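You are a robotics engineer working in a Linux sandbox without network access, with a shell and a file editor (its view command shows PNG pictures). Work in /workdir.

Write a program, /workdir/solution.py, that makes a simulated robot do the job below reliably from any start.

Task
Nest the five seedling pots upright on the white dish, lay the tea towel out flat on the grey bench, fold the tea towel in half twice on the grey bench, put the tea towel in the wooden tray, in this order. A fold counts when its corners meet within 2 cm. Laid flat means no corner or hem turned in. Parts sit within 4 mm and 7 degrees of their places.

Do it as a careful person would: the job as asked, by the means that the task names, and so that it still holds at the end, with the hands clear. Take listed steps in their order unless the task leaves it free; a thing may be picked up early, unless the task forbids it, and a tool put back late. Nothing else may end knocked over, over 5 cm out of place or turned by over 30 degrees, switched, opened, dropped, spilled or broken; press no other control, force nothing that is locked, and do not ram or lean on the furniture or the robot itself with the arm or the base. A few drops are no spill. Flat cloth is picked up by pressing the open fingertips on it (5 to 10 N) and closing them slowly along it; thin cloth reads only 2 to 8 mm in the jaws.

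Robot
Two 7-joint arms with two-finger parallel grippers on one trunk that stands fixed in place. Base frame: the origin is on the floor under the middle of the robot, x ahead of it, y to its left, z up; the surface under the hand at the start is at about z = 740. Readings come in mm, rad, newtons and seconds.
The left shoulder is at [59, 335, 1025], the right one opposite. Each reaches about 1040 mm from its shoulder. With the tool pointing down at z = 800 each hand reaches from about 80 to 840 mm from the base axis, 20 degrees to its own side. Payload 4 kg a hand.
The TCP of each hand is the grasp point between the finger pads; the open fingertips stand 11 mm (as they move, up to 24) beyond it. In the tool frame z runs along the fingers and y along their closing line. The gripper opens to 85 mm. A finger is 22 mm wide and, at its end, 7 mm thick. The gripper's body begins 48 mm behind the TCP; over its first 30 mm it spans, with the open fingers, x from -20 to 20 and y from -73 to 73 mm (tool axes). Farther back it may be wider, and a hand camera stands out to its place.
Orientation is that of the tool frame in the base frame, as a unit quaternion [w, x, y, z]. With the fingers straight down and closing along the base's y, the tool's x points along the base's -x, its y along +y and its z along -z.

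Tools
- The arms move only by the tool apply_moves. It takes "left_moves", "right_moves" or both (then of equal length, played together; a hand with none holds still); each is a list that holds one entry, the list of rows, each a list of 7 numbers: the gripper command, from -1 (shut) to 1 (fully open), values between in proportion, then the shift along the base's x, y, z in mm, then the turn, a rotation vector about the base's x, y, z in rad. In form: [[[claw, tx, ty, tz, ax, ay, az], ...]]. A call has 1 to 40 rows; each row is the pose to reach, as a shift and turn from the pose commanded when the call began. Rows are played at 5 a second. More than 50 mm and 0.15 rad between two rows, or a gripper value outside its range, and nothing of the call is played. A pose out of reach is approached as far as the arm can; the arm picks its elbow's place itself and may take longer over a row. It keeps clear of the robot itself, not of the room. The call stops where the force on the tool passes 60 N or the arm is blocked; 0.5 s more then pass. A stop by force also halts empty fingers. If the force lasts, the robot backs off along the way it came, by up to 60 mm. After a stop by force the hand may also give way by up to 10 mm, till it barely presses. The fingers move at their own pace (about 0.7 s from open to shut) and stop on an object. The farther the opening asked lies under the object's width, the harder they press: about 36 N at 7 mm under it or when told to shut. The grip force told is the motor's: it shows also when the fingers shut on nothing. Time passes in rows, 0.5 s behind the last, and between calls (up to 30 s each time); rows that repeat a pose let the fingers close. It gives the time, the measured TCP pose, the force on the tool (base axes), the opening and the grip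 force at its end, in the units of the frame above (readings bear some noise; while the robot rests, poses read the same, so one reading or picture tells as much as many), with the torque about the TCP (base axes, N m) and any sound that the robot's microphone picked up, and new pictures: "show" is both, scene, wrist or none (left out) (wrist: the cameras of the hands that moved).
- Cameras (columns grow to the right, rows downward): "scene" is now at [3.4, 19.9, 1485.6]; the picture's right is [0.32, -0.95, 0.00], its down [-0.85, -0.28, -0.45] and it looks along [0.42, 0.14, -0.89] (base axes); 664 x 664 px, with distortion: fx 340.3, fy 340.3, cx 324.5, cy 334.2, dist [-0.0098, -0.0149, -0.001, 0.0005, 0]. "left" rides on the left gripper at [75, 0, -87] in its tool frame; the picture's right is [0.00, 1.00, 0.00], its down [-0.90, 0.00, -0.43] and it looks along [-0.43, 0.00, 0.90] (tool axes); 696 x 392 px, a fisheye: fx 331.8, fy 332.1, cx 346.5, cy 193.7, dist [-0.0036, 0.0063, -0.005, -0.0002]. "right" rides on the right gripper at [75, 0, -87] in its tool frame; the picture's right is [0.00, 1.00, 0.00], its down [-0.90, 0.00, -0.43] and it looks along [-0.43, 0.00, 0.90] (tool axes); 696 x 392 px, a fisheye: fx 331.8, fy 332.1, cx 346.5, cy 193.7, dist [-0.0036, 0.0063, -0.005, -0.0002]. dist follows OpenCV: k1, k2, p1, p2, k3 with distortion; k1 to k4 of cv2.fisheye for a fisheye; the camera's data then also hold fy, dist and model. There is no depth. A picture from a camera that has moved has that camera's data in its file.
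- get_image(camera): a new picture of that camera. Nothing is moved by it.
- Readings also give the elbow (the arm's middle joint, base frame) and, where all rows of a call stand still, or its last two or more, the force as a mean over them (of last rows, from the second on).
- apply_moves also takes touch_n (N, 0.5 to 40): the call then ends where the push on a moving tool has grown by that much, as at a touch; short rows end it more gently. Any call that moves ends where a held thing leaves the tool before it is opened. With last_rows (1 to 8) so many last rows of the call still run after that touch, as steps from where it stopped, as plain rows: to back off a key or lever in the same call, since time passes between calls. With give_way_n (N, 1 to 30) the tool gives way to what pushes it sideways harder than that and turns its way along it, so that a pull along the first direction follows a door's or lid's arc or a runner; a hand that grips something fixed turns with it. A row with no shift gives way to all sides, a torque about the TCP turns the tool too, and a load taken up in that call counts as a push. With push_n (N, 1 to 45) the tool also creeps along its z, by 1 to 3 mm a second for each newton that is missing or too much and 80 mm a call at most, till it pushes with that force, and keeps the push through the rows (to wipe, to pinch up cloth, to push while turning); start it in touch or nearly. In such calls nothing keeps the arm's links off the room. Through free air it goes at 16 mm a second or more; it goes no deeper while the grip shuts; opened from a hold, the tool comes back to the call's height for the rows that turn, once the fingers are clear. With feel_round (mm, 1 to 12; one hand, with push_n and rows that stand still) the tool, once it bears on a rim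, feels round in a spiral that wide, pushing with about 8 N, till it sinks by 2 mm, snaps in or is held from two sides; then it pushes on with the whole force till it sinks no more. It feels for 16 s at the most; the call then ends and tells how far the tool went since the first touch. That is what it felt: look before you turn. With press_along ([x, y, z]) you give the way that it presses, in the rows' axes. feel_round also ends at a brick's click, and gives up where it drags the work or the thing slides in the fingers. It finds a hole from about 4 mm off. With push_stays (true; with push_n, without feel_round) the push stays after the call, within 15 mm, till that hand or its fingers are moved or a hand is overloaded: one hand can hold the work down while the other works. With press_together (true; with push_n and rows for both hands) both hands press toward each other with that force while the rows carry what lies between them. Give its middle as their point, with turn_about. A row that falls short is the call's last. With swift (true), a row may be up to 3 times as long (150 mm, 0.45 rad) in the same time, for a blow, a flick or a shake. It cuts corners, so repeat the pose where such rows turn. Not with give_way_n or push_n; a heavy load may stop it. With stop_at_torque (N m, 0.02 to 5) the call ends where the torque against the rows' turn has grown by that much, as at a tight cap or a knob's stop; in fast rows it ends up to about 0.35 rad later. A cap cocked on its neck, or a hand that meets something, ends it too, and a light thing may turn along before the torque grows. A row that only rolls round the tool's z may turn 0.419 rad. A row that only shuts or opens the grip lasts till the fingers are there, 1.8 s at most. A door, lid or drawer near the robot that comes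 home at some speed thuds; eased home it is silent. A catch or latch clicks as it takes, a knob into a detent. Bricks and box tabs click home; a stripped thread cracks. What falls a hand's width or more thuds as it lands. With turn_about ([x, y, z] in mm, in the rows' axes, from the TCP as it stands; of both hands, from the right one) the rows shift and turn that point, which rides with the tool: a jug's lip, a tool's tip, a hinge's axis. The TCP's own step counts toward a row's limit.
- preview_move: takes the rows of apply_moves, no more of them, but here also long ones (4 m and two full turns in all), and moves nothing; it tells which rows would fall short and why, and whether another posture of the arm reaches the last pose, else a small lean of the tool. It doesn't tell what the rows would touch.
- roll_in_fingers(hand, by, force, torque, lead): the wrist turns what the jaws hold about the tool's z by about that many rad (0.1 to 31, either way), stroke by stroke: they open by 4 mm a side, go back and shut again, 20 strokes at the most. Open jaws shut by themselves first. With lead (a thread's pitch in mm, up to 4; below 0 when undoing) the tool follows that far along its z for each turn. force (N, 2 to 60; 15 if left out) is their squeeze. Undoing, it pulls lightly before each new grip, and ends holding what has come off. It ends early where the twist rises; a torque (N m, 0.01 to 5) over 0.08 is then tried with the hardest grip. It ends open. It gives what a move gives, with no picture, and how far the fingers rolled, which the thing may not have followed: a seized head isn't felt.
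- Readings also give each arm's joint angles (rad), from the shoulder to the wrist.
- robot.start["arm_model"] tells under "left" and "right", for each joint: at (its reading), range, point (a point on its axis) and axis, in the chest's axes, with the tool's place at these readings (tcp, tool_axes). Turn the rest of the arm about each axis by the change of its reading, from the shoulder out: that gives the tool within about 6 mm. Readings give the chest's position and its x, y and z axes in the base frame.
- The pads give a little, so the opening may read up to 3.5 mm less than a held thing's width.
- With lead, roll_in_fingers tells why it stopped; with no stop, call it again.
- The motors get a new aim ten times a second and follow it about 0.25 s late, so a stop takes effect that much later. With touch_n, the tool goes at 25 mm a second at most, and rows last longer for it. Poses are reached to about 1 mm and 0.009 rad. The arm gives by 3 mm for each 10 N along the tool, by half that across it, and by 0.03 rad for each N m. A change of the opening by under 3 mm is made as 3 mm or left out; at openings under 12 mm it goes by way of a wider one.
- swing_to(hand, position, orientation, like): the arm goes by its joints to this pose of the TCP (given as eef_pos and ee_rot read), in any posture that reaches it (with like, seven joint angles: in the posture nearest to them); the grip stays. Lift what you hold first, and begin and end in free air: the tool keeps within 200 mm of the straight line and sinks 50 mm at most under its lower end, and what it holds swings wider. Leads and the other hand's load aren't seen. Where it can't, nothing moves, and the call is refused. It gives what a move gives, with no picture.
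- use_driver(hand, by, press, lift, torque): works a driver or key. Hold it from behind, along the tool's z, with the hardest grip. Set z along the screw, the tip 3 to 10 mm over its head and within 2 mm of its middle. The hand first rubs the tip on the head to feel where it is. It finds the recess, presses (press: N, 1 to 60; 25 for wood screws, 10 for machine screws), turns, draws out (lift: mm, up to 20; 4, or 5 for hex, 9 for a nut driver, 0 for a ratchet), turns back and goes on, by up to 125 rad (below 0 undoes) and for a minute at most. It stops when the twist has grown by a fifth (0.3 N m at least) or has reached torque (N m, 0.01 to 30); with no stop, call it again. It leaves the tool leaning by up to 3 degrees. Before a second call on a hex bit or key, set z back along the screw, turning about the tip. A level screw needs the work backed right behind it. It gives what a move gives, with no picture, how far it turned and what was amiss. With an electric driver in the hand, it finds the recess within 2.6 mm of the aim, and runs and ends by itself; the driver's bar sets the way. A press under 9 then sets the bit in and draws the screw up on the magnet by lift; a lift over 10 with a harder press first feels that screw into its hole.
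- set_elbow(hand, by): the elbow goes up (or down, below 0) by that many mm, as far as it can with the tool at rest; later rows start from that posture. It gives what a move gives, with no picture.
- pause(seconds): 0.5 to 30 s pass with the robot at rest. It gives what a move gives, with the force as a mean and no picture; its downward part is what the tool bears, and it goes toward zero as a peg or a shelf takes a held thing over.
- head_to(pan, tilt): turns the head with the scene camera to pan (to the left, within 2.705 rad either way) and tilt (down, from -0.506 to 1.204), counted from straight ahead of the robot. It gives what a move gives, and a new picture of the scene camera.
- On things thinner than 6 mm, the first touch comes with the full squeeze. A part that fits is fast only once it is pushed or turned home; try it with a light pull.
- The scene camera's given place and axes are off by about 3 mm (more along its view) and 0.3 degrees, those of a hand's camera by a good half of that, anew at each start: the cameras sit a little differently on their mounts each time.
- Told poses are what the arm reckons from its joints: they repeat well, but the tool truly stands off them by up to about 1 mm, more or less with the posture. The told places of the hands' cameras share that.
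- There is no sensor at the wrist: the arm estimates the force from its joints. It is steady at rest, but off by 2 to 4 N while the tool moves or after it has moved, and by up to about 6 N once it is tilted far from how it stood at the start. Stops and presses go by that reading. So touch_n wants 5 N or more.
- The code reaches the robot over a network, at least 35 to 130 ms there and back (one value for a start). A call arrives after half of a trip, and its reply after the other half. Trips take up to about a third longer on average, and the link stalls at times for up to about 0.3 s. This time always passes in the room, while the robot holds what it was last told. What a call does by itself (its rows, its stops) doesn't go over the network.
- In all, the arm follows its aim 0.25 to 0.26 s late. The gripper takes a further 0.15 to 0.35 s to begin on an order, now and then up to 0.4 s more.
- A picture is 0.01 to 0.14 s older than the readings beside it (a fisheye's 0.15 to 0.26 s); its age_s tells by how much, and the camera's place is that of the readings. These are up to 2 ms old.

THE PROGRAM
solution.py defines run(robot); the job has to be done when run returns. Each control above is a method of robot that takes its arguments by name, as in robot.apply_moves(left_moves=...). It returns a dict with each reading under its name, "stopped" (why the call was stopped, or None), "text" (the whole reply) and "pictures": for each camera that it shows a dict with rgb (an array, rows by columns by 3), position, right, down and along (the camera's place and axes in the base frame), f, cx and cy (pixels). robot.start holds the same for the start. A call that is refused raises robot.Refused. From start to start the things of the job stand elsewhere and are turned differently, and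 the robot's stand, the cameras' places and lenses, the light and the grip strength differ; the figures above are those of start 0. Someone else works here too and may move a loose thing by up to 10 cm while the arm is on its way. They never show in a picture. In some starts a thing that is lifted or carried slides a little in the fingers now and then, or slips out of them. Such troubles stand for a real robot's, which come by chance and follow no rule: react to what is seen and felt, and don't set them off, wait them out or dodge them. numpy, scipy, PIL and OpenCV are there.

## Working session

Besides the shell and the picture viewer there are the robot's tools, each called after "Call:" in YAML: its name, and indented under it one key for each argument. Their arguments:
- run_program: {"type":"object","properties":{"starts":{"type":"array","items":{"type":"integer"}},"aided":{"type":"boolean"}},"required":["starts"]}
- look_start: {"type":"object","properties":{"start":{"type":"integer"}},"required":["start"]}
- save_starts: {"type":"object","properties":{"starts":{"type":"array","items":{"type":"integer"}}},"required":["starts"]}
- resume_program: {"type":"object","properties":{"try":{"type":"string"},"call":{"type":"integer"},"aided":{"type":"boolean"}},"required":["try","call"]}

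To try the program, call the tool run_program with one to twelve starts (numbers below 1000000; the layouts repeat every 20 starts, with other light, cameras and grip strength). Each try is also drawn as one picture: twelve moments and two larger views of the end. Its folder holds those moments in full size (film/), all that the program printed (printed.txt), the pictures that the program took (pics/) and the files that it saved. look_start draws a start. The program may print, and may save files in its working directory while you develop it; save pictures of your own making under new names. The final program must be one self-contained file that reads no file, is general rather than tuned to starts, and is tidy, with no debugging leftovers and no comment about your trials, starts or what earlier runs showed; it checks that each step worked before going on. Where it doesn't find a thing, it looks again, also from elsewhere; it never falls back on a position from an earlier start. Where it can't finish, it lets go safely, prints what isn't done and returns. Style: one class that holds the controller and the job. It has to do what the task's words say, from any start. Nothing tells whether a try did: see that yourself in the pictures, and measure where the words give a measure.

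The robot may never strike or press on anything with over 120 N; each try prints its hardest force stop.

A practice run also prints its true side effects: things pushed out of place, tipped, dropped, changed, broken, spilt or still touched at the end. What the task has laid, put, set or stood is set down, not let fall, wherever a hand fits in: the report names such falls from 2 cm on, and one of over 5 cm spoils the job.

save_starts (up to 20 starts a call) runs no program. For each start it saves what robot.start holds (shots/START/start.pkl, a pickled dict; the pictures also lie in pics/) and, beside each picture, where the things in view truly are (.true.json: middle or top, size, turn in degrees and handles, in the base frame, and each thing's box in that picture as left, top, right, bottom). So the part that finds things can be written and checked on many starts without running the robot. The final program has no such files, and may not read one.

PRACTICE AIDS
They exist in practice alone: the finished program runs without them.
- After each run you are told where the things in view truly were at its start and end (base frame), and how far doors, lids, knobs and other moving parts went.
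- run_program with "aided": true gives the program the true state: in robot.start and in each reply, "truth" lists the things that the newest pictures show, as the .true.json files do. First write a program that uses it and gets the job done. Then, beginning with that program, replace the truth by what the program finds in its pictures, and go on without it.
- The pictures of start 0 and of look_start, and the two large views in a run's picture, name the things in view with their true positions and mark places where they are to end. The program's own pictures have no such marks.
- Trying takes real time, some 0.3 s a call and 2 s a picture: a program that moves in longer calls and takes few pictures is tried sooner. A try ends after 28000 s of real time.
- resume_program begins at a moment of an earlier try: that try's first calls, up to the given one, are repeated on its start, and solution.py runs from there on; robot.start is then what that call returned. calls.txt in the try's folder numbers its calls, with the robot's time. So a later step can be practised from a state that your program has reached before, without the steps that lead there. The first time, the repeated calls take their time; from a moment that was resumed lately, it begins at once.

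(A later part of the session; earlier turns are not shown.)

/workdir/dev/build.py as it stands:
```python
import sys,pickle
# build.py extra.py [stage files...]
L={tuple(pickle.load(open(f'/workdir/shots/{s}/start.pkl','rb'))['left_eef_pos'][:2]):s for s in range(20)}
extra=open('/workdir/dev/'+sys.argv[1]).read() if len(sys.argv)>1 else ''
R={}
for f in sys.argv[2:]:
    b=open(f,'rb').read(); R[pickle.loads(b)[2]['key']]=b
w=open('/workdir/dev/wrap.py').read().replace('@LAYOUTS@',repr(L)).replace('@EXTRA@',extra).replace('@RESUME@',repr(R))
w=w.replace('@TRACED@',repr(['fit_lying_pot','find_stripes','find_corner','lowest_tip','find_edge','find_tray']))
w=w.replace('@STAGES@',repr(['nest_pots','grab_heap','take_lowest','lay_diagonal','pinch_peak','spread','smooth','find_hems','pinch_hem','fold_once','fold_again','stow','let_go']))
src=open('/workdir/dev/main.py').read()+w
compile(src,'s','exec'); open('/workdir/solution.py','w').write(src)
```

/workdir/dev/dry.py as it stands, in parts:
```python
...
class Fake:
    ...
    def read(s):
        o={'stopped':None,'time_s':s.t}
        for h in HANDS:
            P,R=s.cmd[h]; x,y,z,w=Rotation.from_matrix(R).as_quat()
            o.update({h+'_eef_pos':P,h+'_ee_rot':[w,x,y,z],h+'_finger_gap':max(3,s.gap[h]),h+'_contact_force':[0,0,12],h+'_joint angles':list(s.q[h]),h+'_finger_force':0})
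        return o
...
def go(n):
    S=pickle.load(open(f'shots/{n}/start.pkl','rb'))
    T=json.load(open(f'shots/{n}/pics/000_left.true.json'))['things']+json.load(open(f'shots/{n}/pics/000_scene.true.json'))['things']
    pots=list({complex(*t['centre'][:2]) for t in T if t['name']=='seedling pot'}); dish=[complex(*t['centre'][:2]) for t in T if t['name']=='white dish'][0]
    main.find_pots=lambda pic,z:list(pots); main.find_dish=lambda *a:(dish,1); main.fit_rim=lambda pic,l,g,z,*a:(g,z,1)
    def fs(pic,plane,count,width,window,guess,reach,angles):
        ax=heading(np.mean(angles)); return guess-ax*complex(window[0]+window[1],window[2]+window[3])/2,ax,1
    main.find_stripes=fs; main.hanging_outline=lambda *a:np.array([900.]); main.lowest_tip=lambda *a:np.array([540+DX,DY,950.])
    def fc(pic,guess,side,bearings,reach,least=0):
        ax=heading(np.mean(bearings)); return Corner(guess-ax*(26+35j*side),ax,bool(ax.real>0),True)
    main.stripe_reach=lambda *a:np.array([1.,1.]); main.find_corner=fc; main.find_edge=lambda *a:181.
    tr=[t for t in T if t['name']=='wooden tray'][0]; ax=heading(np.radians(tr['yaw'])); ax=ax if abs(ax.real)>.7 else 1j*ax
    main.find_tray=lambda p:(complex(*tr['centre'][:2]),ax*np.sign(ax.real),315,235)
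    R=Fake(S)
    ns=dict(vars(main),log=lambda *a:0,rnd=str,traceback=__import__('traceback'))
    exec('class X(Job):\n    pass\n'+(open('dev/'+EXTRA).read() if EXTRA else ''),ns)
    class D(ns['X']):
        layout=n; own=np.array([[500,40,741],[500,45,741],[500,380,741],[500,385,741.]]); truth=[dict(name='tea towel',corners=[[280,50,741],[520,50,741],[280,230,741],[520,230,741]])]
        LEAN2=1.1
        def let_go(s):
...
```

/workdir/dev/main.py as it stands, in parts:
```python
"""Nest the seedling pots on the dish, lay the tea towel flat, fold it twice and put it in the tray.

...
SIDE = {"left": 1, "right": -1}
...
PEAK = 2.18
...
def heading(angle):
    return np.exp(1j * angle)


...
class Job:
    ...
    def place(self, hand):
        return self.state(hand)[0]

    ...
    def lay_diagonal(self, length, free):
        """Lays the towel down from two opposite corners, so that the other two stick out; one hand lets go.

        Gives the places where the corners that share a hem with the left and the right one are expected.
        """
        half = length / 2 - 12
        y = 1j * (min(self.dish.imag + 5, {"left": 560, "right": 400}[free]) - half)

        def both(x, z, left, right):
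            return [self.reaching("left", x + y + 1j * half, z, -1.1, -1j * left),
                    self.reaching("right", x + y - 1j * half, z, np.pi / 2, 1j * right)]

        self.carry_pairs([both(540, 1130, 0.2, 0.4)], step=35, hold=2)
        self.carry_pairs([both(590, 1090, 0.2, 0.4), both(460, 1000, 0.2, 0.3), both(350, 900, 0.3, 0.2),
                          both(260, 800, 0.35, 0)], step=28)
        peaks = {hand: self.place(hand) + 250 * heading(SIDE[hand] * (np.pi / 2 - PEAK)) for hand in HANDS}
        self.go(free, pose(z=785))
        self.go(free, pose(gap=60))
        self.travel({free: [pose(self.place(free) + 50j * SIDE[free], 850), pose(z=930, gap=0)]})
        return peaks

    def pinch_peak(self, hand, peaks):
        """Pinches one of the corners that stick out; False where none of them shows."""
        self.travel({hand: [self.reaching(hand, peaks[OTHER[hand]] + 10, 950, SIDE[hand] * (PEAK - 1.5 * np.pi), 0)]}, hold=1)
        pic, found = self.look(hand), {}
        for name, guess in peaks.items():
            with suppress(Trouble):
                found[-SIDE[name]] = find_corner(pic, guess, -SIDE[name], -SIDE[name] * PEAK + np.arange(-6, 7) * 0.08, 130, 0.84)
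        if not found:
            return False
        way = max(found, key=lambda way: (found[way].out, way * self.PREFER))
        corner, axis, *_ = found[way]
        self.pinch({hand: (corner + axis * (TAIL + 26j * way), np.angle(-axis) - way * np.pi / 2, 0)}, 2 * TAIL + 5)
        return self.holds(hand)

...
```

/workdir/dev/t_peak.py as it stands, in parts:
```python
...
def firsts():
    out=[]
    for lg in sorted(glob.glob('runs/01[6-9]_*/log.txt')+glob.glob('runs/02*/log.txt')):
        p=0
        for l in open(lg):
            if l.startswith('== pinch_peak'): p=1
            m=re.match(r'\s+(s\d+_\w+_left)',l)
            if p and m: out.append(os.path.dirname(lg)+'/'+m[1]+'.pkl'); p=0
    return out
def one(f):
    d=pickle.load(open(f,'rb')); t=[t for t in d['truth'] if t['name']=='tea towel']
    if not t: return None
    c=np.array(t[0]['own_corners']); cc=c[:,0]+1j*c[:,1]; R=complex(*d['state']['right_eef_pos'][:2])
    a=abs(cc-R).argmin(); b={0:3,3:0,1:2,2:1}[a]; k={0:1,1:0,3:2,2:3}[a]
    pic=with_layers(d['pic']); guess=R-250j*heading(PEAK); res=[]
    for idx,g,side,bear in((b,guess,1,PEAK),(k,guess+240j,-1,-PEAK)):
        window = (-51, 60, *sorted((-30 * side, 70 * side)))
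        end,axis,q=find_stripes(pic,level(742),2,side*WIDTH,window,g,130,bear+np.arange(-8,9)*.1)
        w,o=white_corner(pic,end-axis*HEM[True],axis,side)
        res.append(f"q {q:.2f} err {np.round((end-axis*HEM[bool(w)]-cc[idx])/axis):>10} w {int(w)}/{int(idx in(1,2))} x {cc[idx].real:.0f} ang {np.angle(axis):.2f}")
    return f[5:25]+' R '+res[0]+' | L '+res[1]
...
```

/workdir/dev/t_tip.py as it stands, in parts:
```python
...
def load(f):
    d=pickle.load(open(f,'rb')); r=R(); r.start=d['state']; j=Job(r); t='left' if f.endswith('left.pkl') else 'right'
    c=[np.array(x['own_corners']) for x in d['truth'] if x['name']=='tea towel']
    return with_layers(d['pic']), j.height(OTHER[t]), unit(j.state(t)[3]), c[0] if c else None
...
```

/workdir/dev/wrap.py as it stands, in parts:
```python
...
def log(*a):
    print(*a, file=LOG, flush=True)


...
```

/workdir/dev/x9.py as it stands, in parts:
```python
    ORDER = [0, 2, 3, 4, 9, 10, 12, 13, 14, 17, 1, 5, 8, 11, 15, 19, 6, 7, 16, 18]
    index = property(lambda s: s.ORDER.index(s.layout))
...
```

```bash
cd /workdir && grep -m6 "lay_diagonal" runs/020_start23/log.txt | cut -c1-200; python - <<'E'
import sys,pickle,re,glob; sys.path.insert(0,'dev')
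import numpy as np
from t_peak import firsts
from main import *
o=[]
for f in firsts():
    d=pickle.load(open(f,'rb')); t=[t for t in d['truth'] if t['name']=='tea towel']
    if not t: continue
    c=np.array(t[0]['own_corners']); cc=c[:,0]+1j*c[:,1]; R=complex(*d['state']['right_eef_pos'][:2])
    a=abs(cc-R).argmin(); b={0:3,3:0,1:2,2:1}[a]; k={0:1,1:0,3:2,2:3}[a]; l={0:2,2:0,1:3,3:1}[a]
    L=open(f.rsplit('/',1)[0]+'/log.txt').read(); L=L[:L.index(f.rsplit('/',1)[1][:-4])]
    m=re.findall(r'lay_diagonal_\d+ \| l ([\d.]+[+-][\d.]+j) z(?:79|80)',L)[-1]
    o.append((np.round(cc[k]-complex(m)),np.round(cc[b]-R)))
o=np.array(o); print(o[:,0]); print(np.median(o.real,0),np.median(o.imag,0))
import json
for n in range(20):
    T=json.load(open(f'shots/{n}/pics/000_left.true.json'))['things']+json.load(open(f'shots/{n}/pics/000_scene.true.json'))['things']
    tr=[t for t in T if t['name']=='wooden tray'][0]; ax=heading(np.radians(tr['yaw'])); ax=ax if abs(ax.real)>.7 else 1j*ax; ax*=np.sign(ax.real)
    c=complex(*tr['centre'][:2]); print(n,np.round(c),round(np.angle(ax),2),np.round(c+ax*(157+117j)),np.round(c+ax*(-157+117j)))
E
```

```text
== lay_diagonal(546.3) after call 109
184s/635 lay_diagonal_770 | l 539.6+491.8j z1130.8 F[-0.3, -0.1, 0.8] gap 2.0 gf 27 | r 539.9-30.5j z1130.1 F[-2.8, 0.1, -1.4] gap 2.0 gf 27 
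188s/649 lay_diagonal_771 | l 260.4+491.1j z799.2 F[0.3, 0.8, 1.1] gap 2.0 gf 27 | r 259.8-31.3j z799.7 F[2.3, 0.3, 0.4] gap 2.0 gf 27 
189s/651 lay_diagonal_773 | l 260.5+491.7j z780.1 F[0.9, 0.7, 1.3] gap 2.0 gf 27 
190s/655 lay_diagonal_774 | l 260.1+491.4j z780.6 F[-0.2, 0.5, 0.6] gap 60.0 gf 0 
192s/658 lay_diagonal_775 | l 260.5+541.1j z929.7 F[-0.7, 0.8, -0.1] gap 60.4 gf 0 
[182.-178.j 176.-158.j 251.-162.j 231.-180.j 219.-191.j 197.-150.j
  63.-169.j 170.-169.j 206.-166.j 116.-162.j 175.-128.j 224.-199.j
 154.-170.j 170.-186.j 159.-162.j 201.-184.j 205.-173.j 215.-186.j
 207.-188.j 199.-162.j 121.-146.j 177.-182.j 220.-149.j 195.-165.j
 150.-156.j 206.-159.j 160.-142.j 100.-113.j 210.-198.j 155.-133.j
 200.-194.j 209.-149.j 235.-193.j 177.-160.j 165.-163.j 171.-146.j
 -18.-280.j 170.-156.j 211.-221.j 198.-187.j 202.-164.j 209.-171.j
 183.-152.j 144.-139.j 160.-150.j 211.-178.j 210.-181.j 226.-164.j
 206.-179.j 172.-146.j 157.-150.j 195.-172.j 173.-119.j 104.-218.j
 211.-189.j 209.-193.j 196.-177.j 215.-184.j 165.-154.j 226.-206.j
 195.-192.j 215.-159.j 167.-150.j 210.-167.j 163.-164.j 182.-175.j
 154.-157.j 221.-192.j 137.-138.j 180.-147.j 198.-167.j 199.-167.j
  61.-101.j 160.-156.j 226.-180.j 204.-177.j 219.-163.j 220.-176.j
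 214.-173.j 186.-181.j 223.-195.j -11.-255.j 204.-127.j 240.-152.j
 218.-182.j 157.-152.j 235.-185.j 183.-162.j 137.-143.j]
[196. 157.] [-167.  165.]
0 (392-193j) 0.16 (529-53j) (219-102j)
1 (488-188j) 0.33 (598-26j) (301-128j)
2 (477-170j) 0.31 (590-10j) (292-107j)
3 (470-206j) 0.38 (572-39j) (281-156j)
4 (413-221j) -0.38 (602-171j) (311-54j)
5 (456-225j) 0.02 (611-105j) (297-111j)
6 (482-148j) 0.19 (614-3j) (306-63j)
7 (382-178j) -0.14 (554-84j) (243-40j)
8 (422-31j) 0.26 (543+123j) (240+41j)
9 (414-227j) -0.23 (593-148j) (287-78j)
10 (407-212j) 0.05 (558-87j) (244-103j)
11 (454-158j) -0.42 (645-115j) (358+13j)
12 (489-127j) 0.19 (621+18j) (313-42j)
13 (454-137j) 0.28 (573+19j) (271-68j)
14 (415-196j) -0.45 (607-160j) (325-22j)
15 (487-132j) -0.02 (646-18j) (332-12j)
16 (480-169j) -0.4 (670-123j) (381+0j)
17 (408-139j) -0.03 (569-28j) (255-17j)
18 (430-182j) 0.09 (576-52j) (263-79j)
19 (420-229j) -0.45 (612-193j) (330-55j)
```

```bash
cd /workdir && python - <<'E'
p='dev/main.py'; s=open(p).read()
s=s.replace('"right": 400}[free]','"right": 360}[free]')
s=s.replace("self.place(hand) + 250 * heading(SIDE[hand] * (np.pi / 2 - PEAK)) for","self.place(hand) + 150 - 178j * SIDE[hand] for")
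s=s.replace("np.arange(-6, 7) * 0.08, 130, 0.84)","np.arange(-6, 7) * 0.08, 100, 0.84)")
open(p,'w').write(s)
E
python dev/dry.py x9.py 8 19 0 2>&1 | tail -80
```

```text
8 time 340
    ('survey_half', 44, 'stack') 8.16
    ('survey_half', 953, 'stack') -3.92
    ('pinch_ridge', 60, 'clash upper/fore') -18.03
    ('pinch_ridge', 63, 'clash upper/fore') -6.75
    ('pinch_ridge', 65, 'clash upper/fore') -7.84
    ('fold_again', 1002, 'clash upper/fore') -6.47
    ('stow', 1040, 'clash upper/fore') -2.11
19 time 352
    ('swing_to', 51, 'swing left') 1
    ('survey_half', 44, 'stack') 8.11
    ('survey_half', 953, 'stack') -0.91
    ('pinch_ridge', 63, 'clash upper/fore') -17.28
    ('pinch_ridge', 65, 'clash upper/fore') -18.71
    ('stow', 1044, 'clash back/camera') -9.77
    ('stow', 1045, 'clash back/camera') -7.77
    ('leave_line', 985, 'clash back/camera') -9.68
0 time 339
    ('survey_half', 44, 'stack') -6.03
    ('survey_half', 953, 'stack') -13.13
```

```bash
cd /workdir && sed -i 's/ORDER = \[0, 2, 3, 4, 9, 10, 12, 13, 14, 17, 1, 5, 8,/ORDER = [0, 2, 3, 4, 9, 10, 12, 13, 14, 17, 1, 8, 5,/' dev/x9.py && python dev/build.py x9.py
```

```text
(no output)
```

Call:
run_program:
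  starts: [40,42,43,44,49,50,52,53,54,57,41,48]
  aided: true

```text
start 40: the program ran to its end; ended at 400 s after 249 calls; force stops 0; side effects: none; picture: runs/021_start40/film.png
truly, at the start (base frame, mm): white dish middle [507.0, 508.0, 746.0], turned -81.0 degrees; seedling pot middle [267.0, 610.0, 768.0], turned -66.0 degrees; seedling pot middle [284.0, 511.0, 768.0], turned -86.0 degrees; seedling pot middle [356.0, 599.0, 768.0], turned -85.0 degrees; seedling pot middle [401.0, 497.0, 768.0], turned -69.0 degrees; seedling pot middle [490.0, 595.0, 768.0], turned -90.0 degrees; tea towel middle [448.0, 157.0, 766.0], its own corners [[466.0, 305.0, 741.0], [388.0, 156.0, 743.0], [527.0, 67.0, 741.0], [435.0, 152.0, 816.0]], 20% lying open; grey bench top [580.0, 180.0, 740.0], turned 90.0 degrees; linen tray top [392.0, -193.0, 746.0], turned -81.0 degrees; wooden tray middle [392.0, -193.0, 755.0], turned -81.0 degrees
truly, at the end (base frame, mm): white dish middle [507.0, 508.0, 746.0], turned -81.0 degrees; seedling pot middle [259.0, 607.0, 768.0], turned -66.0 degrees; seedling pot middle [346.0, 531.0, 764.0], turned -41.0 degrees; seedling pot middle [372.0, 588.0, 769.0], turned -86.0 degrees; seedling pot middle [401.0, 497.0, 768.0], turned -69.0 degrees; seedling pot middle [490.0, 595.0, 768.0], turned -90.0 degrees; tea towel middle [496.0, 229.0, 761.0], its own corners [[448.0, 214.0, 741.0], [505.0, 305.0, 753.0], [405.0, 179.0, 769.0], [617.0, 148.0, 745.0]], 16% lying open; grey bench top [580.0, 180.0, 740.0], turned 90.0 degrees; linen tray top [392.0, -193.0, 746.0], turned -81.0 degrees
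Starting the towel again: the towel's lowest corner could not be taken
Starting the towel again: the towel's lowest corner could not be taken
   job.work()
    ~~~~~~~~^^
  File "solution.py", line 1097, in work
    self.handle_towel()
    ~~~~~~~~~~~~~~~~~^^
  File "solution.py", line 1090, in handle_towel
    self.let_go()
    ~~~~~~~~~~~^^
  File "solution.py", line 1233, in let_go
    raise RuntimeError("enough")
RuntimeError: enough

start 42: the program ran to its end; ended at 473 s after 228 calls; force stops 0; side effects: none; picture: runs/021_start42/film.png
truly, at the start (base frame, mm): white dish middle [516.0, 462.0, 746.0], turned -72.0 degrees; seedling pot middle [278.0, 589.0, 768.0], turned -87.0 degrees; seedling pot middle [291.0, 503.0, 768.0], turned -110.0 degrees; seedling pot middle [407.0, 607.0, 768.0], turned -84.0 degrees; seedling pot middle [382.0, 470.0, 768.0], turned -76.0 degrees; seedling pot middle [490.0, 595.0, 768.0], turned -90.0 degrees; tea towel middle [448.0, 157.0, 766.0], its own corners [[466.0, 305.0, 741.0], [388.0, 156.0, 743.0], [527.0, 67.0, 741.0], [435.0, 152.0, 816.0]], 20% lying open; grey bench top [580.0, 180.0, 740.0], turned 90.0 degrees; linen tray top [477.0, -170.0, 746.0], turned -72.0 degrees; wooden tray middle [477.0, -170.0, 755.0], turned -72.0 degrees
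truly, at the end (base frame, mm): white dish middle [516.0, 462.0, 746.0], turned -72.0 degrees; seedling pot middle [278.0, 589.0, 768.0], turned -87.0 degrees; seedling pot middle [314.0, 520.0, 768.0], turned -99.0 degrees; seedling pot middle [407.0, 607.0, 768.0], turned -84.0 degrees; seedling pot middle [382.0, 470.0, 768.0], turned -76.0 degrees; seedling pot middle [490.0, 595.0, 768.0], turned -90.0 degrees; tea towel middle [450.0, 202.0, 741.0], its own corners [[203.0, 374.0, 741.0], [680.0, 357.0, 741.0], [697.0, 29.0, 747.0], [203.0, 38.0, 741.0]], 100% lying open; grey bench top [580.0, 180.0, 740.0], turned 90.0 degrees; linen tray top [477.0, -170.0, 746.0], turned -72.0 degrees
Starting the towel again: the towel does not lie flat
   job.work()
    ~~~~~~~~^^
  File "solution.py", line 1097, in work
    self.handle_towel()
    ~~~~~~~~~~~~~~~~~^^
  File "solution.py", line 1090, in handle_towel
    self.let_go()
    ~~~~~~~~~~~^^
  File "solution.py", line 1233, in let_go
    raise RuntimeError("enough")
RuntimeError: enough

start 43: the program ran to its end; ended at 596 s after 326 calls; force stops 0; side effects: none; picture: runs/021_start43/film.png
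truly, at the start (base frame, mm): white dish middle [514.0, 488.0, 746.0], turned -100.0 degrees; seedling pot middle [300.0, 631.0, 768.0], turned -81.0 degrees; seedling pot middle [278.0, 513.0, 768.0], turned -97.0 degrees; seedling pot middle [401.0, 613.0, 768.0], turned -110.0 degrees; seedling pot middle [380.0, 501.0, 768.0], turned -79.0 degrees; seedling pot middle [483.0, 583.0, 768.0], turned -88.0 degrees; tea towel middle [448.0, 157.0, 766.0], its own corners [[466.0, 305.0, 741.0], [388.0, 157.0, 743.0], [527.0, 68.0, 741.0], [435.0, 153.0, 816.0]], 20% lying open; grey bench top [580.0, 180.0, 740.0], turned 90.0 degrees; linen tray top [470.0, -206.0, 746.0], turned -68.0 degrees; wooden tray middle [470.0, -206.0, 755.0], turned -68.0 degrees
truly, at the end (base frame, mm): white dish middle [514.0, 488.0, 746.0], turned -100.0 degrees; seedling pot middle [300.0, 631.0, 768.0], turned -81.0 degrees; seedling pot middle [311.0, 541.0, 764.0], turned -63.0 degrees; seedling pot middle [401.0, 613.0, 768.0], turned -110.0 degrees; seedling pot middle [380.0, 501.0, 768.0], turned -79.0 degrees; seedling pot middle [483.0, 583.0, 768.0], turned -88.0 degrees; tea towel middle [432.0, -201.0, 757.0], its own corners [[552.0, -93.0, 747.0], [391.0, -67.0, 766.0], [423.0, -65.0, 775.0], [526.0, -98.0, 752.0]], 31% lying open; grey bench top [580.0, 180.0, 740.0], turned 90.0 degrees; linen tray top [470.0, -206.0, 746.0], turned -68.0 degrees; wooden tray middle [470.0, -206.0, 755.0], turned -68.0 degrees
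Starting the towel again: both hems of the towel are out of shape

start 44: the program ran to its end; ended at 452 s after 256 calls; force stops 0; side effects: none; picture: runs/021_start44/film.png
truly, at the start (base frame, mm): white dish middle [510.0, 474.0, 746.0], turned -116.0 degrees; seedling pot middle [275.0, 618.0, 768.0], turned -79.0 degrees; seedling pot middle [282.0, 508.0, 768.0], turned -96.0 degrees; seedling pot middle [380.0, 598.0, 768.0], turned -64.0 degrees; seedling pot middle [407.0, 502.0, 768.0], turned -88.0 degrees; seedling pot middle [480.0, 590.0, 768.0], turned -127.0 degrees; tea towel middle [448.0, 157.0, 766.0], its own corners [[466.0, 305.0, 741.0], [388.0, 156.0, 743.0], [527.0, 67.0, 741.0], [435.0, 152.0, 816.0]], 20% lying open; grey bench top [580.0, 180.0, 740.0], turned 90.0 degrees; linen tray top [413.0, -221.0, 746.0], turned -112.0 degrees; wooden tray middle [413.0, -221.0, 755.0], turned -112.0 degrees
truly, at the end (base frame, mm): white dish middle [510.0, 474.0, 746.0], turned -116.0 degrees; seedling pot middle [275.0, 618.0, 768.0], turned -79.0 degrees; seedling pot middle [303.0, 534.0, 764.0], turned -59.0 degrees; seedling pot middle [380.0, 598.0, 768.0], turned -64.0 degrees; seedling pot middle [407.0, 502.0, 768.0], turned -88.0 degrees; seedling pot middle [480.0, 590.0, 768.0], turned -127.0 degrees; tea towel middle [388.0, -194.0, 758.0], its own corners [[440.0, -76.0, 801.0], [540.0, -189.0, 749.0], [544.0, -211.0, 747.0], [473.0, -93.0, 773.0]], 28% lying open; grey bench top [580.0, 180.0, 740.0], turned 90.0 degrees; linen tray top [413.0, -221.0, 746.0], turned -112.0 degrees; wooden tray middle [413.0, -221.0, 755.0], turned -112.0 degrees

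start 49: the program ran to its end; ended at 405 s after 212 calls; force stops 0; side effects: none; picture: runs/021_start49/film.png
truly, at the start (base frame, mm): white dish middle [508.0, 472.0, 746.0], turned -96.0 degrees; seedling pot middle [272.0, 582.0, 768.0], turned -109.0 degrees; seedling pot middle [290.0, 500.0, 768.0], turned -90.0 degrees; seedling pot middle [376.0, 601.0, 768.0], turned -86.0 degrees; seedling pot middle [377.0, 475.0, 768.0], turned -80.0 degrees; seedling pot middle [480.0, 599.0, 768.0], turned -95.0 degrees; tea towel middle [448.0, 157.0, 766.0], its own corners [[466.0, 305.0, 741.0], [388.0, 157.0, 743.0], [527.0, 68.0, 741.0], [435.0, 153.0, 816.0]], 20% lying open; grey bench top [580.0, 180.0, 740.0], turned 90.0 degrees; linen tray top [414.0, -227.0, 746.0], turned -103.0 degrees; wooden tray middle [414.0, -227.0, 755.0], turned -103.0 degrees
truly, at the end (base frame, mm): white dish middle [508.0, 472.0, 746.0], turned -96.0 degrees; seedling pot middle [272.0, 582.0, 768.0], turned -109.0 degrees; seedling pot middle [337.0, 524.0, 768.0], turned -92.0 degrees; seedling pot middle [376.0, 601.0, 768.0], turned -86.0 degrees; seedling pot middle [377.0, 475.0, 768.0], turned -80.0 degrees; seedling pot middle [480.0, 599.0, 768.0], turned -95.0 degrees; tea towel middle [412.0, -223.0, 750.0], its own corners [[545.0, -181.0, 756.0], [538.0, -158.0, 756.0], [549.0, -163.0, 749.0], [547.0, -165.0, 747.0]], 26% lying open; grey bench top [580.0, 180.0, 740.0], turned 90.0 degrees; linen tray top [414.0, -227.0, 746.0], turned -103.0 degrees; wooden tray middle [414.0, -227.0, 755.0], turned -103.0 degrees

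start 50: the program ran to its end; ended at 653 s after 354 calls; force stops 0; side effects: none; picture: runs/021_start50/film.png
truly, at the start (base frame, mm): white dish middle [512.0, 497.0, 746.0], turned -107.0 degrees; seedling pot middle [298.0, 580.0, 768.0], turned -74.0 degrees; seedling pot middle [281.0, 494.0, 768.0], turned -89.0 degrees; seedling pot middle [401.0, 599.0, 768.0], turned -96.0 degrees; seedling pot middle [391.0, 511.0, 768.0], turned -80.0 degrees; seedling pot middle [490.0, 595.0, 768.0], turned -90.0 degrees; tea towel middle [448.0, 157.0, 766.0], its own corners [[466.0, 305.0, 741.0], [388.0, 156.0, 743.0], [527.0, 67.0, 741.0], [435.0, 152.0, 816.0]], 20% lying open; grey bench top [580.0, 180.0, 740.0], turned 90.0 degrees; linen tray top [406.0, -212.0, 746.0], turned -87.0 degrees; wooden tray middle [406.0, -212.0, 755.0], turned -87.0 degrees
truly, at the end (base frame, mm): white dish middle [512.0, 497.0, 746.0], turned -107.0 degrees; seedling pot middle [298.0, 580.0, 768.0], turned -74.0 degrees; seedling pot middle [340.0, 530.0, 768.0], turned -104.0 degrees; seedling pot middle [401.0, 599.0, 768.0], turned -96.0 degrees; seedling pot middle [394.0, 511.0, 768.0], turned -80.0 degrees; seedling pot middle [490.0, 595.0, 768.0], turned -90.0 degrees; tea towel middle [407.0, -197.0, 751.0], its own corners [[519.0, -125.0, 767.0], [507.0, -115.0, 751.0], [527.0, -103.0, 749.0], [533.0, -118.0, 747.0]], 26% lying open; grey bench top [580.0, 180.0, 740.0], turned 90.0 degrees; linen tray top [406.0, -212.0, 746.0], turned -87.0 degrees; wooden tray middle [406.0, -212.0, 755.0], turned -87.0 degrees
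Starting the towel again: the towel's lowest corner could not be taken

start 52: the program ran to its end; ended at 465 s after 245 calls; force stops 0; side effects: none; picture: runs/021_start52/film.png
truly, at the start (base frame, mm): white dish middle [508.0, 472.0, 746.0], turned -90.0 degrees; seedling pot middle [308.0, 633.0, 768.0], turned -78.0 degrees; seedling pot middle [280.0, 522.0, 768.0], turned -65.0 degrees; seedling pot middle [401.0, 580.0, 768.0], turned -93.0 degrees; seedling pot middle [405.0, 486.0, 768.0], turned -83.0 degrees; seedling pot middle [492.0, 583.0, 768.0], turned -102.0 degrees; tea towel middle [448.0, 157.0, 766.0], its own corners [[466.0, 305.0, 741.0], [388.0, 157.0, 743.0], [527.0, 68.0, 741.0], [435.0, 153.0, 816.0]], 20% lying open; grey bench top [580.0, 180.0, 740.0], turned 90.0 degrees; linen tray top [489.0, -127.0, 746.0], turned -79.0 degrees; wooden tray middle [489.0, -127.0, 755.0], turned -79.0 degrees
truly, at the end (base frame, mm): white dish middle [508.0, 472.0, 746.0], turned -90.0 degrees; seedling pot middle [308.0, 633.0, 768.0], turned -78.0 degrees; seedling pot middle [289.0, 537.0, 768.0], turned -40.0 degrees; seedling pot middle [401.0, 580.0, 768.0], turned -93.0 degrees; seedling pot middle [405.0, 486.0, 768.0], turned -83.0 degrees; seedling pot middle [492.0, 583.0, 768.0], turned -102.0 degrees; tea towel middle [492.0, -130.0, 752.0], its own corners [[592.0, -19.0, 750.0], [586.0, -22.0, 747.0], [597.0, -32.0, 753.0], [577.0, -19.0, 749.0]], 26% lying open; grey bench top [580.0, 180.0, 740.0], turned 90.0 degrees; linen tray top [489.0, -127.0, 746.0], turned -79.0 degrees

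start 53: the program ran to its end; ended at 433 s after 263 calls; force stops 0; side effects: none; picture: runs/021_start53/film.png
truly, at the start (base frame, mm): white dish middle [507.0, 463.0, 746.0], turned -71.0 degrees; seedling pot middle [268.0, 620.0, 768.0], turned -99.0 degrees; seedling pot middle [285.0, 520.0, 768.0], turned -97.0 degrees; seedling pot middle [380.0, 618.0, 768.0], turned -111.0 degrees; seedling pot middle [387.0, 501.0, 768.0], turned -69.0 degrees; seedling pot middle [483.0, 595.0, 768.0], turned -84.0 degrees; tea towel middle [448.0, 157.0, 766.0], its own corners [[466.0, 305.0, 741.0], [388.0, 156.0, 743.0], [527.0, 67.0, 741.0], [435.0, 152.0, 816.0]], 20% lying open; grey bench top [580.0, 180.0, 740.0], turned 90.0 degrees; linen tray top [454.0, -138.0, 746.0], turned -74.0 degrees; wooden tray middle [454.0, -138.0, 755.0], turned -74.0 degrees
truly, at the end (base frame, mm): white dish middle [507.0, 463.0, 746.0], turned -71.0 degrees; seedling pot middle [268.0, 620.0, 768.0], turned -99.0 degrees; seedling pot middle [290.0, 529.0, 768.0], turned -83.0 degrees; seedling pot middle [380.0, 618.0, 768.0], turned -111.0 degrees; seedling pot middle [387.0, 501.0, 768.0], turned -69.0 degrees; seedling pot middle [483.0, 595.0, 768.0], turned -84.0 degrees; tea towel middle [445.0, -140.0, 751.0], its own corners [[529.0, -25.0, 748.0], [526.0, -24.0, 747.0], [548.0, -33.0, 747.0], [525.0, -22.0, 748.0]], 26% lying open; grey bench top [580.0, 180.0, 740.0], turned 90.0 degrees; linen tray top [454.0, -138.0, 746.0], turned -74.0 degrees

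start 54: the program ran to its end; ended at 406 s after 201 calls; force stops 0; side effects: none; picture: runs/021_start54/film.png
truly, at the start (base frame, mm): white dish middle [504.0, 430.0, 746.0], turned -94.0 degrees; seedling pot middle [267.0, 541.0, 768.0], turned -120.0 degrees; seedling pot middle [291.0, 450.0, 768.0], turned -83.0 degrees; seedling pot middle [394.0, 567.0, 768.0], turned -93.0 degrees; seedling pot middle [405.0, 480.0, 768.0], turned -63.0 degrees; seedling pot middle [490.0, 545.0, 768.0], turned -90.0 degrees; tea towel middle [448.0, 107.0, 766.0], its own corners [[466.0, 255.0, 741.0], [388.0, 107.0, 743.0], [527.0, 18.0, 741.0], [435.0, 103.0, 816.0]], 20% lying open; grey bench top [580.0, 130.0, 740.0], turned 90.0 degrees; linen tray top [415.0, -196.0, 746.0], turned -116.0 degrees; wooden tray middle [415.0, -196.0, 755.0], turned -116.0 degrees
truly, at the end (base frame, mm): white dish middle [504.0, 430.0, 746.0], turned -94.0 degrees; seedling pot middle [267.0, 541.0, 768.0], turned -120.0 degrees; seedling pot middle [316.0, 453.0, 768.0], turned -97.0 degrees; seedling pot middle [394.0, 567.0, 768.0], turned -93.0 degrees; seedling pot middle [405.0, 480.0, 768.0], turned -63.0 degrees; seedling pot middle [490.0, 545.0, 768.0], turned -90.0 degrees; tea towel middle [496.0, 188.0, 766.0], its own corners [[357.0, 175.0, 741.0], [523.0, 176.0, 754.0], [513.0, 186.0, 741.0], [415.0, 212.0, 741.0]], 16% lying open; grey bench top [580.0, 130.0, 740.0], turned 90.0 degrees; linen tray top [415.0, -196.0, 746.0], turned -116.0 degrees
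Starting the towel again: the towel slipped out
Starting the towel again: the towel slipped out
   job.work()
    ~~~~~~~~^^
  File "solution.py", line 1097, in work
    self.handle_towel()
    ~~~~~~~~~~~~~~~~~^^
  File "solution.py", line 1090, in handle_towel
    self.let_go()
    ~~~~~~~~~~~^^
  File "solution.py", line 1233, in let_go
    raise RuntimeError("enough")
RuntimeError: enough

start 57: the program ran to its end; ended at 357 s after 193 calls; force stops 0; side effects: none; picture: runs/021_start57/film.png
truly, at the start (base frame, mm): white dish middle [511.0, 481.0, 746.0], turned -95.0 degrees; seedling pot middle [271.0, 582.0, 768.0], turned -69.0 degrees; seedling pot middle [291.0, 492.0, 768.0], turned -88.0 degrees; seedling pot middle [398.0, 606.0, 768.0], turned -83.0 degrees; seedling pot middle [413.0, 498.0, 768.0], turned -93.0 degrees; seedling pot middle [491.0, 591.0, 768.0], turned -74.0 degrees; tea towel middle [448.0, 157.0, 766.0], its own corners [[466.0, 305.0, 741.0], [388.0, 156.0, 743.0], [527.0, 67.0, 741.0], [435.0, 152.0, 816.0]], 20% lying open; grey bench top [580.0, 180.0, 740.0], turned 90.0 degrees; linen tray top [408.0, -139.0, 746.0], turned -92.0 degrees; wooden tray middle [408.0, -139.0, 755.0], turned -92.0 degrees
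truly, at the end (base frame, mm): white dish middle [511.0, 481.0, 746.0], turned -95.0 degrees; seedling pot middle [271.0, 582.0, 768.0], turned -69.0 degrees; seedling pot middle [314.0, 499.0, 768.0], turned -91.0 degrees; seedling pot middle [398.0, 606.0, 768.0], turned -83.0 degrees; seedling pot middle [413.0, 498.0, 768.0], turned -93.0 degrees; seedling pot middle [491.0, 591.0, 768.0], turned -74.0 degrees; tea towel middle [466.0, 195.0, 762.0], its own corners [[519.0, 258.0, 760.0], [463.0, 145.0, 744.0], [580.0, 223.0, 748.0], [364.0, 152.0, 750.0]], 16% lying open; grey bench top [580.0, 180.0, 740.0], turned 90.0 degrees; linen tray top [408.0, -139.0, 746.0], turned -92.0 degrees
Starting the towel again: no corner of the towel sticks out
   job.work()
    ~~~~~~~~^^
  File "solution.py", line 1097, in work
    self.handle_towel()
    ~~~~~~~~~~~~~~~~~^^
  File "solution.py", line 1090, in handle_towel
    self.let_go()
    ~~~~~~~~~~~^^
  File "solution.py", line 1233, in let_go
    raise RuntimeError("enough")
RuntimeError: enough

start 41: the program ran to its end; ended at 384 s after 202 calls; force stops 0; side effects: none; picture: runs/021_start41/film.png
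truly, at the start (base frame, mm): white dish middle [506.0, 419.0, 746.0], turned -80.0 degrees; seedling pot middle [268.0, 535.0, 768.0], turned -103.0 degrees; seedling pot middle [279.0, 438.0, 768.0], turned -97.0 degrees; seedling pot middle [387.0, 573.0, 768.0], turned -80.0 degrees; seedling pot middle [391.0, 477.0, 768.0], turned -77.0 degrees; seedling pot middle [492.0, 543.0, 768.0], turned -118.0 degrees; tea towel middle [448.0, 107.0, 766.0], its own corners [[466.0, 255.0, 741.0], [388.0, 106.0, 743.0], [527.0, 17.0, 741.0], [435.0, 102.0, 816.0]], 20% lying open; grey bench top [580.0, 130.0, 740.0], turned 90.0 degrees; linen tray top [488.0, -188.0, 746.0], turned -71.0 degrees; wooden tray middle [488.0, -188.0, 755.0], turned -71.0 degrees
truly, at the end (base frame, mm): white dish middle [506.0, 419.0, 746.0], turned -80.0 degrees; seedling pot middle [268.0, 535.0, 768.0], turned -103.0 degrees; seedling pot middle [280.0, 445.0, 768.0], turned -104.0 degrees; seedling pot middle [412.0, 549.0, 768.0], turned -78.0 degrees; seedling pot middle [391.0, 477.0, 768.0], turned -77.0 degrees; seedling pot middle [492.0, 543.0, 768.0], turned -118.0 degrees; tea towel middle [486.0, 165.0, 764.0], its own corners [[577.0, 181.0, 741.0], [537.0, 175.0, 778.0], [349.0, 182.0, 757.0], [534.0, 223.0, 741.0]], 17% lying open; grey bench top [580.0, 130.0, 740.0], turned 90.0 degrees; linen tray top [488.0, -188.0, 746.0], turned -71.0 degrees
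Starting the towel again: no corner of the towel sticks out
   job.work()
    ~~~~~~~~^^
  File "solution.py", line 1097, in work
    self.handle_towel()
    ~~~~~~~~~~~~~~~~~^^
  File "solution.py", line 1090, in handle_towel
    self.let_go()
    ~~~~~~~~~~~^^
  File "solution.py", line 1233, in let_go
    raise RuntimeError("enough")
RuntimeError: enough

start 48: the program ran to its end; ended at 435 s after 237 calls; force stops 0; side effects: none; picture: runs/021_start48/film.png
truly, at the start (base frame, mm): white dish middle [498.0, 548.0, 746.0], turned -69.0 degrees; seedling pot middle [263.0, 690.0, 768.0], turned -88.0 degrees; seedling pot middle [290.0, 597.0, 768.0], turned -92.0 degrees; seedling pot middle [373.0, 691.0, 768.0], turned -118.0 degrees; seedling pot middle [388.0, 593.0, 768.0], turned -86.0 degrees; seedling pot middle [487.0, 679.0, 768.0], turned -88.0 degrees; tea towel middle [448.0, 257.0, 766.0], its own corners [[466.0, 405.0, 741.0], [388.0, 256.0, 743.0], [527.0, 167.0, 741.0], [435.0, 252.0, 816.0]], 20% lying open; grey bench top [580.0, 280.0, 740.0], turned 90.0 degrees; linen tray top [422.0, -31.0, 746.0], turned -75.0 degrees; wooden tray middle [422.0, -31.0, 755.0], turned -75.0 degrees
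truly, at the end (base frame, mm): white dish middle [498.0, 548.0, 746.0], turned -69.0 degrees; seedling pot middle [263.0, 690.0, 768.0], turned -88.0 degrees; seedling pot middle [304.0, 614.0, 768.0], turned -74.0 degrees; seedling pot middle [373.0, 691.0, 768.0], turned -118.0 degrees; seedling pot middle [388.0, 593.0, 768.0], turned -86.0 degrees; seedling pot middle [487.0, 679.0, 768.0], turned -88.0 degrees; tea towel middle [513.0, 214.0, 750.0], its own corners [[442.0, 107.0, 741.0], [649.0, 127.0, 741.0], [734.0, 190.0, 801.0], [472.0, 426.0, 756.0]], 47% lying open; grey bench top [580.0, 280.0, 740.0], turned 90.0 degrees; linen tray top [422.0, -31.0, 746.0], turned -75.0 degrees
Starting the towel again: both hems of the towel are out of shape
   job.work()
    ~~~~~~~~^^
  File "solution.py", line 1097, in work
    self.handle_towel()
    ~~~~~~~~~~~~~~~~~^^
  File "solution.py", line 1090, in handle_towel
    self.let_go()
    ~~~~~~~~~~~^^
  File "solution.py", line 1233, in let_go
    raise RuntimeError("enough")
RuntimeError: enough
```

```bash
cd /workdir; for s in 40 41 42 43 44 48 49 50 52 53 54 57; do echo "--- $s: $(grep -E '^==' runs/021_start$s/log.txt | sed -E 's/== //; s/ after call.*//; s/take_lowest\((.).*/T\1/; s/lay_diagonal\(([0-9]+).*, (.).*/D\1\2/; s/pinch_peak.*/P/; s/grab_heap.*/G/; s/spread.*/S/; s/smooth.*//; s/find_hems.*//; s/pinch_hem.*/H/; s/let_go.*Trouble:(.*)/[\1]/; s/fold_once.*/F1/; s/fold_again.*/F2/; s/stow.*/ST/; s/survey.*//' | tr '\n' ' ')"; done; grep -E "^RES|^SHUT|^CHECK False" runs/021_start*/log.txt | cut -c10-220
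```

```text
--- 40: G Tl Tr D574l P Tl [ the towel's lowest corner could not be taken] G Tl Tr [ the towel's lowest corner could not be taken] 
--- 41: G Tl Tr Tl D570l P Tl D569r P Tl D581r P Tl D587r P Tl D566r P [ no corner of the towel sticks out] 
--- 42: G Tl Tr D564l P Tl D499r P S   H S   H S   H S   [ the towel does not lie flat] 
--- 43: G Tl Tr D581l P Tl D565r P S   H [ both hems of the towel are out of shape] G Tl Tr D593l P Tl D608r P S   F1  F2  ST  
--- 44: G Tl Tr Tl D582l P Tl D562r P S   F1  F2  ST  
--- 48: G Tl Tr Tl D537l P Tl D512r P Tl D538r P S   H S   H [ both hems of the towel are out of shape] 
--- 49: G Tl Tr D560l P Tl D568r P S   F1  F2  ST  
--- 50: G Tl Tr D562l P Tl D560r P Tl [ the towel's lowest corner could not be taken] G Tl Tr D558l P Tl D571r P S   F1  F2  ST  
--- 52: G Tl Tr Tl D537l P Tl D572r P Tl D572r P S   F1  F2  ST  
--- 53: G Tl Tr Tl D564l P Tl D603r P S   F1  F2  ST  
--- 54: G Tl Tr [ the towel slipped out] G Tl Tr D554l P Tl D565r P Tl D591r P Tl [ the towel slipped out] 
--- 57: G Tl Tr D565l P Tl D555r P Tl D557r P Tl D554r P Tl D572r P [ no corner of the towel sticks out] 
start43/log.txt:RES1 white False (2.0+1.0j, 2.0+2.0j) top (535.0+61.0j, 533.0+405.0j) pinch off 0.25
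start43/log.txt:SHUT0 35 3.6 moved (-15.0-3.0j, -14.0-2.0j, -14.0+2.0j, -16.0+2.0j)
start43/log.txt:SHUT1 35 2.4 moved (-6.0-20.0j, -11.0-8.0j, -12.0+8.0j, -8.0+18.0j)
start43/log.txt:CHECK False the corners of the second fold do not meet quality 0.89 end 528.2+285.5j left (41.5, 14.5) right (2.50, 0.50)
start43/log.txt:RES2 35 1.0 spread 139.4 (0.0+0.0j, -112.0+83.0j, -60.0-32.0j, -11.0+0.0j) z [741. 741. 741. 741.] corner 118.0+86.0j crease 4.8-85.3j <1.4
start43/log.txt:SHUT 64 8 3.6 4.3 moved (-5.00, 0.00, -1.00, -1.00)
start43/log.txt:CHECK False the corners of the second fold do not meet quality 0.89 end 543.9-95.5j left (42.5, 1.50) right (-1.50, -4.50)
start43/log.txt:RES3 35 1.0 spread 163.1 (0.0+0.0j, -140.2+83.3j, -109.7+73.4j, -26.0+4.9j) z [747. 766. 775. 752.] corner 120.7+69.6j crease -5.3-91.0j <0.4
start44/log.txt:RES1 white True (0.0-7.0j, 2.0-6.0j) top (536.0+55.0j, 535.0+403.0j) pinch off 0.75
start44/log.txt:SHUT0 35 3.2 moved (-22.0-3.0j, -22.0-3.0j, -22.0+5.0j, -22.0+5.0j)
start44/log.txt:SHUT1 35 2.8 moved (-12.0-19.0j, -12.0-20.0j, -12.0+18.0j, -9.0+24.0j)
start44/log.txt:CHECK False the corners of the second fold do not meet quality 0.86 end 486.6+282.0j left (25.5, 45.5) right (-2.50, 0.50)
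start44/log.txt:RES2 35 1.0 spread 129.8 (0.0+0.0j, -91.0+68.0j, -110.0-53.0j, 12.0-11.0j) z [745. 743. 741. 741.] corner 112.0+84.2j crease 0.6-87.6j <0.1
start44/log.txt:SHUT 64 8 6.0 7.6 moved (-2.00, 4.00, 1.00, -7.00)
start44/log.txt:CHECK False the corners of the second fold do not meet quality 0.73 end 503.1-170.0j left (45.5, 45.5) right (-5.50, 1.50)
start44/log.txt:RES3 35 1.0 spread 170.4 (0.0+0.0j, -135.0+67.4j, -98.0+64.0j, 11.9-18.9j) z [749. 801. 773. 747.] corner 111.7+69.3j crease -8.3-91.8j <-2.3
start49/log.txt:RES1 white False (0.0+4.0j, 2.0-1.0j) top (533.0+60.0j, 535.0+403.0j) pinch off -0.25
start49/log.txt:SHUT0 35 2.0 moved (-17.0-2.0j, -16.0-2.0j, -16.0+0.0j, -18.0+1.0j)
start49/log.txt:SHUT1 35 6.0 moved (-6.0-19.0j, -5.0-18.0j, -8.0+16.0j, -10.0+17.0j)
start49/log.txt:RES2 35 1.0 spread 15.1 (0.0+0.0j, -6.0+6.0j, -3.0+4.0j, -4.0-9.0j) z [749. 748. 742. 741.] corner 128.0+81.0j crease -1.3-86.4j <-1.6
start49/log.txt:SHUT 64 8 7.6 4.4 moved (-3.00, 21.0, 21.0, 22.0)
start49/log.txt:RES3 35 1.0 spread 24.0 (0.0+0.0j, -12.0+20.8j, -0.2+18.4j, -1.7+16.0j) z [756. 756. 749. 747.] corner 117.7+72.0j crease -4.7-82.3j <0.6
start50/log.txt:RES1 white False (0.0+7.0j, 3.0+7.0j) top (530.0+62.0j, 532.0+402.0j) pinch off 0.00
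start50/log.txt:SHUT0 35 6.0 moved (-14.0-3.0j, -13.0-4.0j, -18.0-1.0j, -20.0+0.0j)
start50/log.txt:SHUT1 35 3.2 moved (-1.0-22.0j, -1.0-22.0j, -5.0+16.0j, -8.0+16.0j)
start50/log.txt:RES2 35 1.0 spread 36.2 (0.0+0.0j, -3.0-2.0j, 0.0+8.0j, -15.0-25.0j) z [762. 746. 743. 741.] corner 123.0+81.0j crease 4.9-89.1j <-1.1
start50/log.txt:SHUT 64 8 9.7 7.1 moved (3.00, 3.00, 2.00, 2.00)
start50/log.txt:CHECK False the corners of the second fold do not meet quality 0.89 end 512.9-113.4j left (12.5, 11.5) right (-6.50, 4.50)
start50/log.txt:RES3 35 1.0 spread 26.2 (0.0+0.0j, -11.4+10.7j, 9.4+21.5j, 14.4+6.1j) z [767. 751. 749. 747.] corner 115.5+70.5j crease -8.9-81.0j <-5.1
start52/log.txt:RES1 white True (1.0+5.0j, 1.0+2.0j) top (536.0+62.0j, 535.0+407.0j) pinch off -2.75
start52/log.txt:SHUT0 15 2.4 moved (-16.0-2.0j, -16.0-2.0j, -17.0-1.0j, -17.0-1.0j)
start52/log.txt:SHUT1 15 6.5 moved (-4.0-20.0j, -5.0-20.0j, -6.0+16.0j, -7.0+16.0j)
start52/log.txt:RES2 15 1.0 spread 13.0 (0.0+0.0j, -8.0+7.0j, -4.0+4.0j, -8.0-6.0j) z [747. 743. 742. 741.] corner 124.0+81.5j crease -2.7-87.0j <-0.6
start52/log.txt:SHUT 64 8 5.9 4.1 moved (3.00, 11.0, 10.0, 10.0)
start52/log.txt:RES3 15 1.0 spread 23.9 (0.0+0.0j, -17.1+16.7j, -2.4+13.7j, -8.8+12.0j) z [753. 749. 750. 747.] corner 121.8+74.3j crease -1.9-88.3j <1.5
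start53/log.txt:RES1 white True (2.0-1.0j, 19.0+19.0j) top (536.0+57.0j, 535.0+405.0j) pinch off 4.50
start53/log.txt:SHUT0 35 2.0 moved (-22.0-2.0j, -21.0-3.0j, -19.0+1.0j, -20.0+1.0j)
start53/log.txt:SHUT1 35 6.0 moved (-11.0-20.0j, -12.0-19.0j, -12.0+17.0j, -12.0+18.0j)
start53/log.txt:RES2 35 1.0 spread 31.6 (0.0+0.0j, -30.0-10.0j, -12.0+3.0j, -7.0-9.0j) z [744. 745. 743. 741.] corner 123.0+83.2j crease -4.5-87.6j <-0.9
start53/log.txt:SHUT 64 8 5.2 6.0 moved (-1.00, 5.00, 5.00, 5.00)
start53/log.txt:RES3 35 1.0 spread 25.5 (0.0+0.0j, -19.0+17.0j, -16.0+13.0j, -18.6+14.8j) z [747. 748. 748. 747.] corner 123.0+73.8j crease -3.1-83.6j <0.7
```

```bash
cd /workdir && python - <<'E'
import glob,pickle,cv2,numpy as np
rows=[]
for s in (43,44,49,50,52,53):
    fs=sorted(glob.glob(f'runs/021_start{s}/s*_pinch_ridge*'))[1:4]
    ims=[pickle.load(open(f,'rb'))['pic']['rgb'][:,:,::-1] for f in fs]
    rows.append(np.hstack([cv2.resize(im[150:370,148:548],None,fx=1.1,fy=1.1) for im in ims[:3]]))
cv2.imwrite('/tmp/a.png',np.vstack(rows))
E
```

```text
(no output)
```

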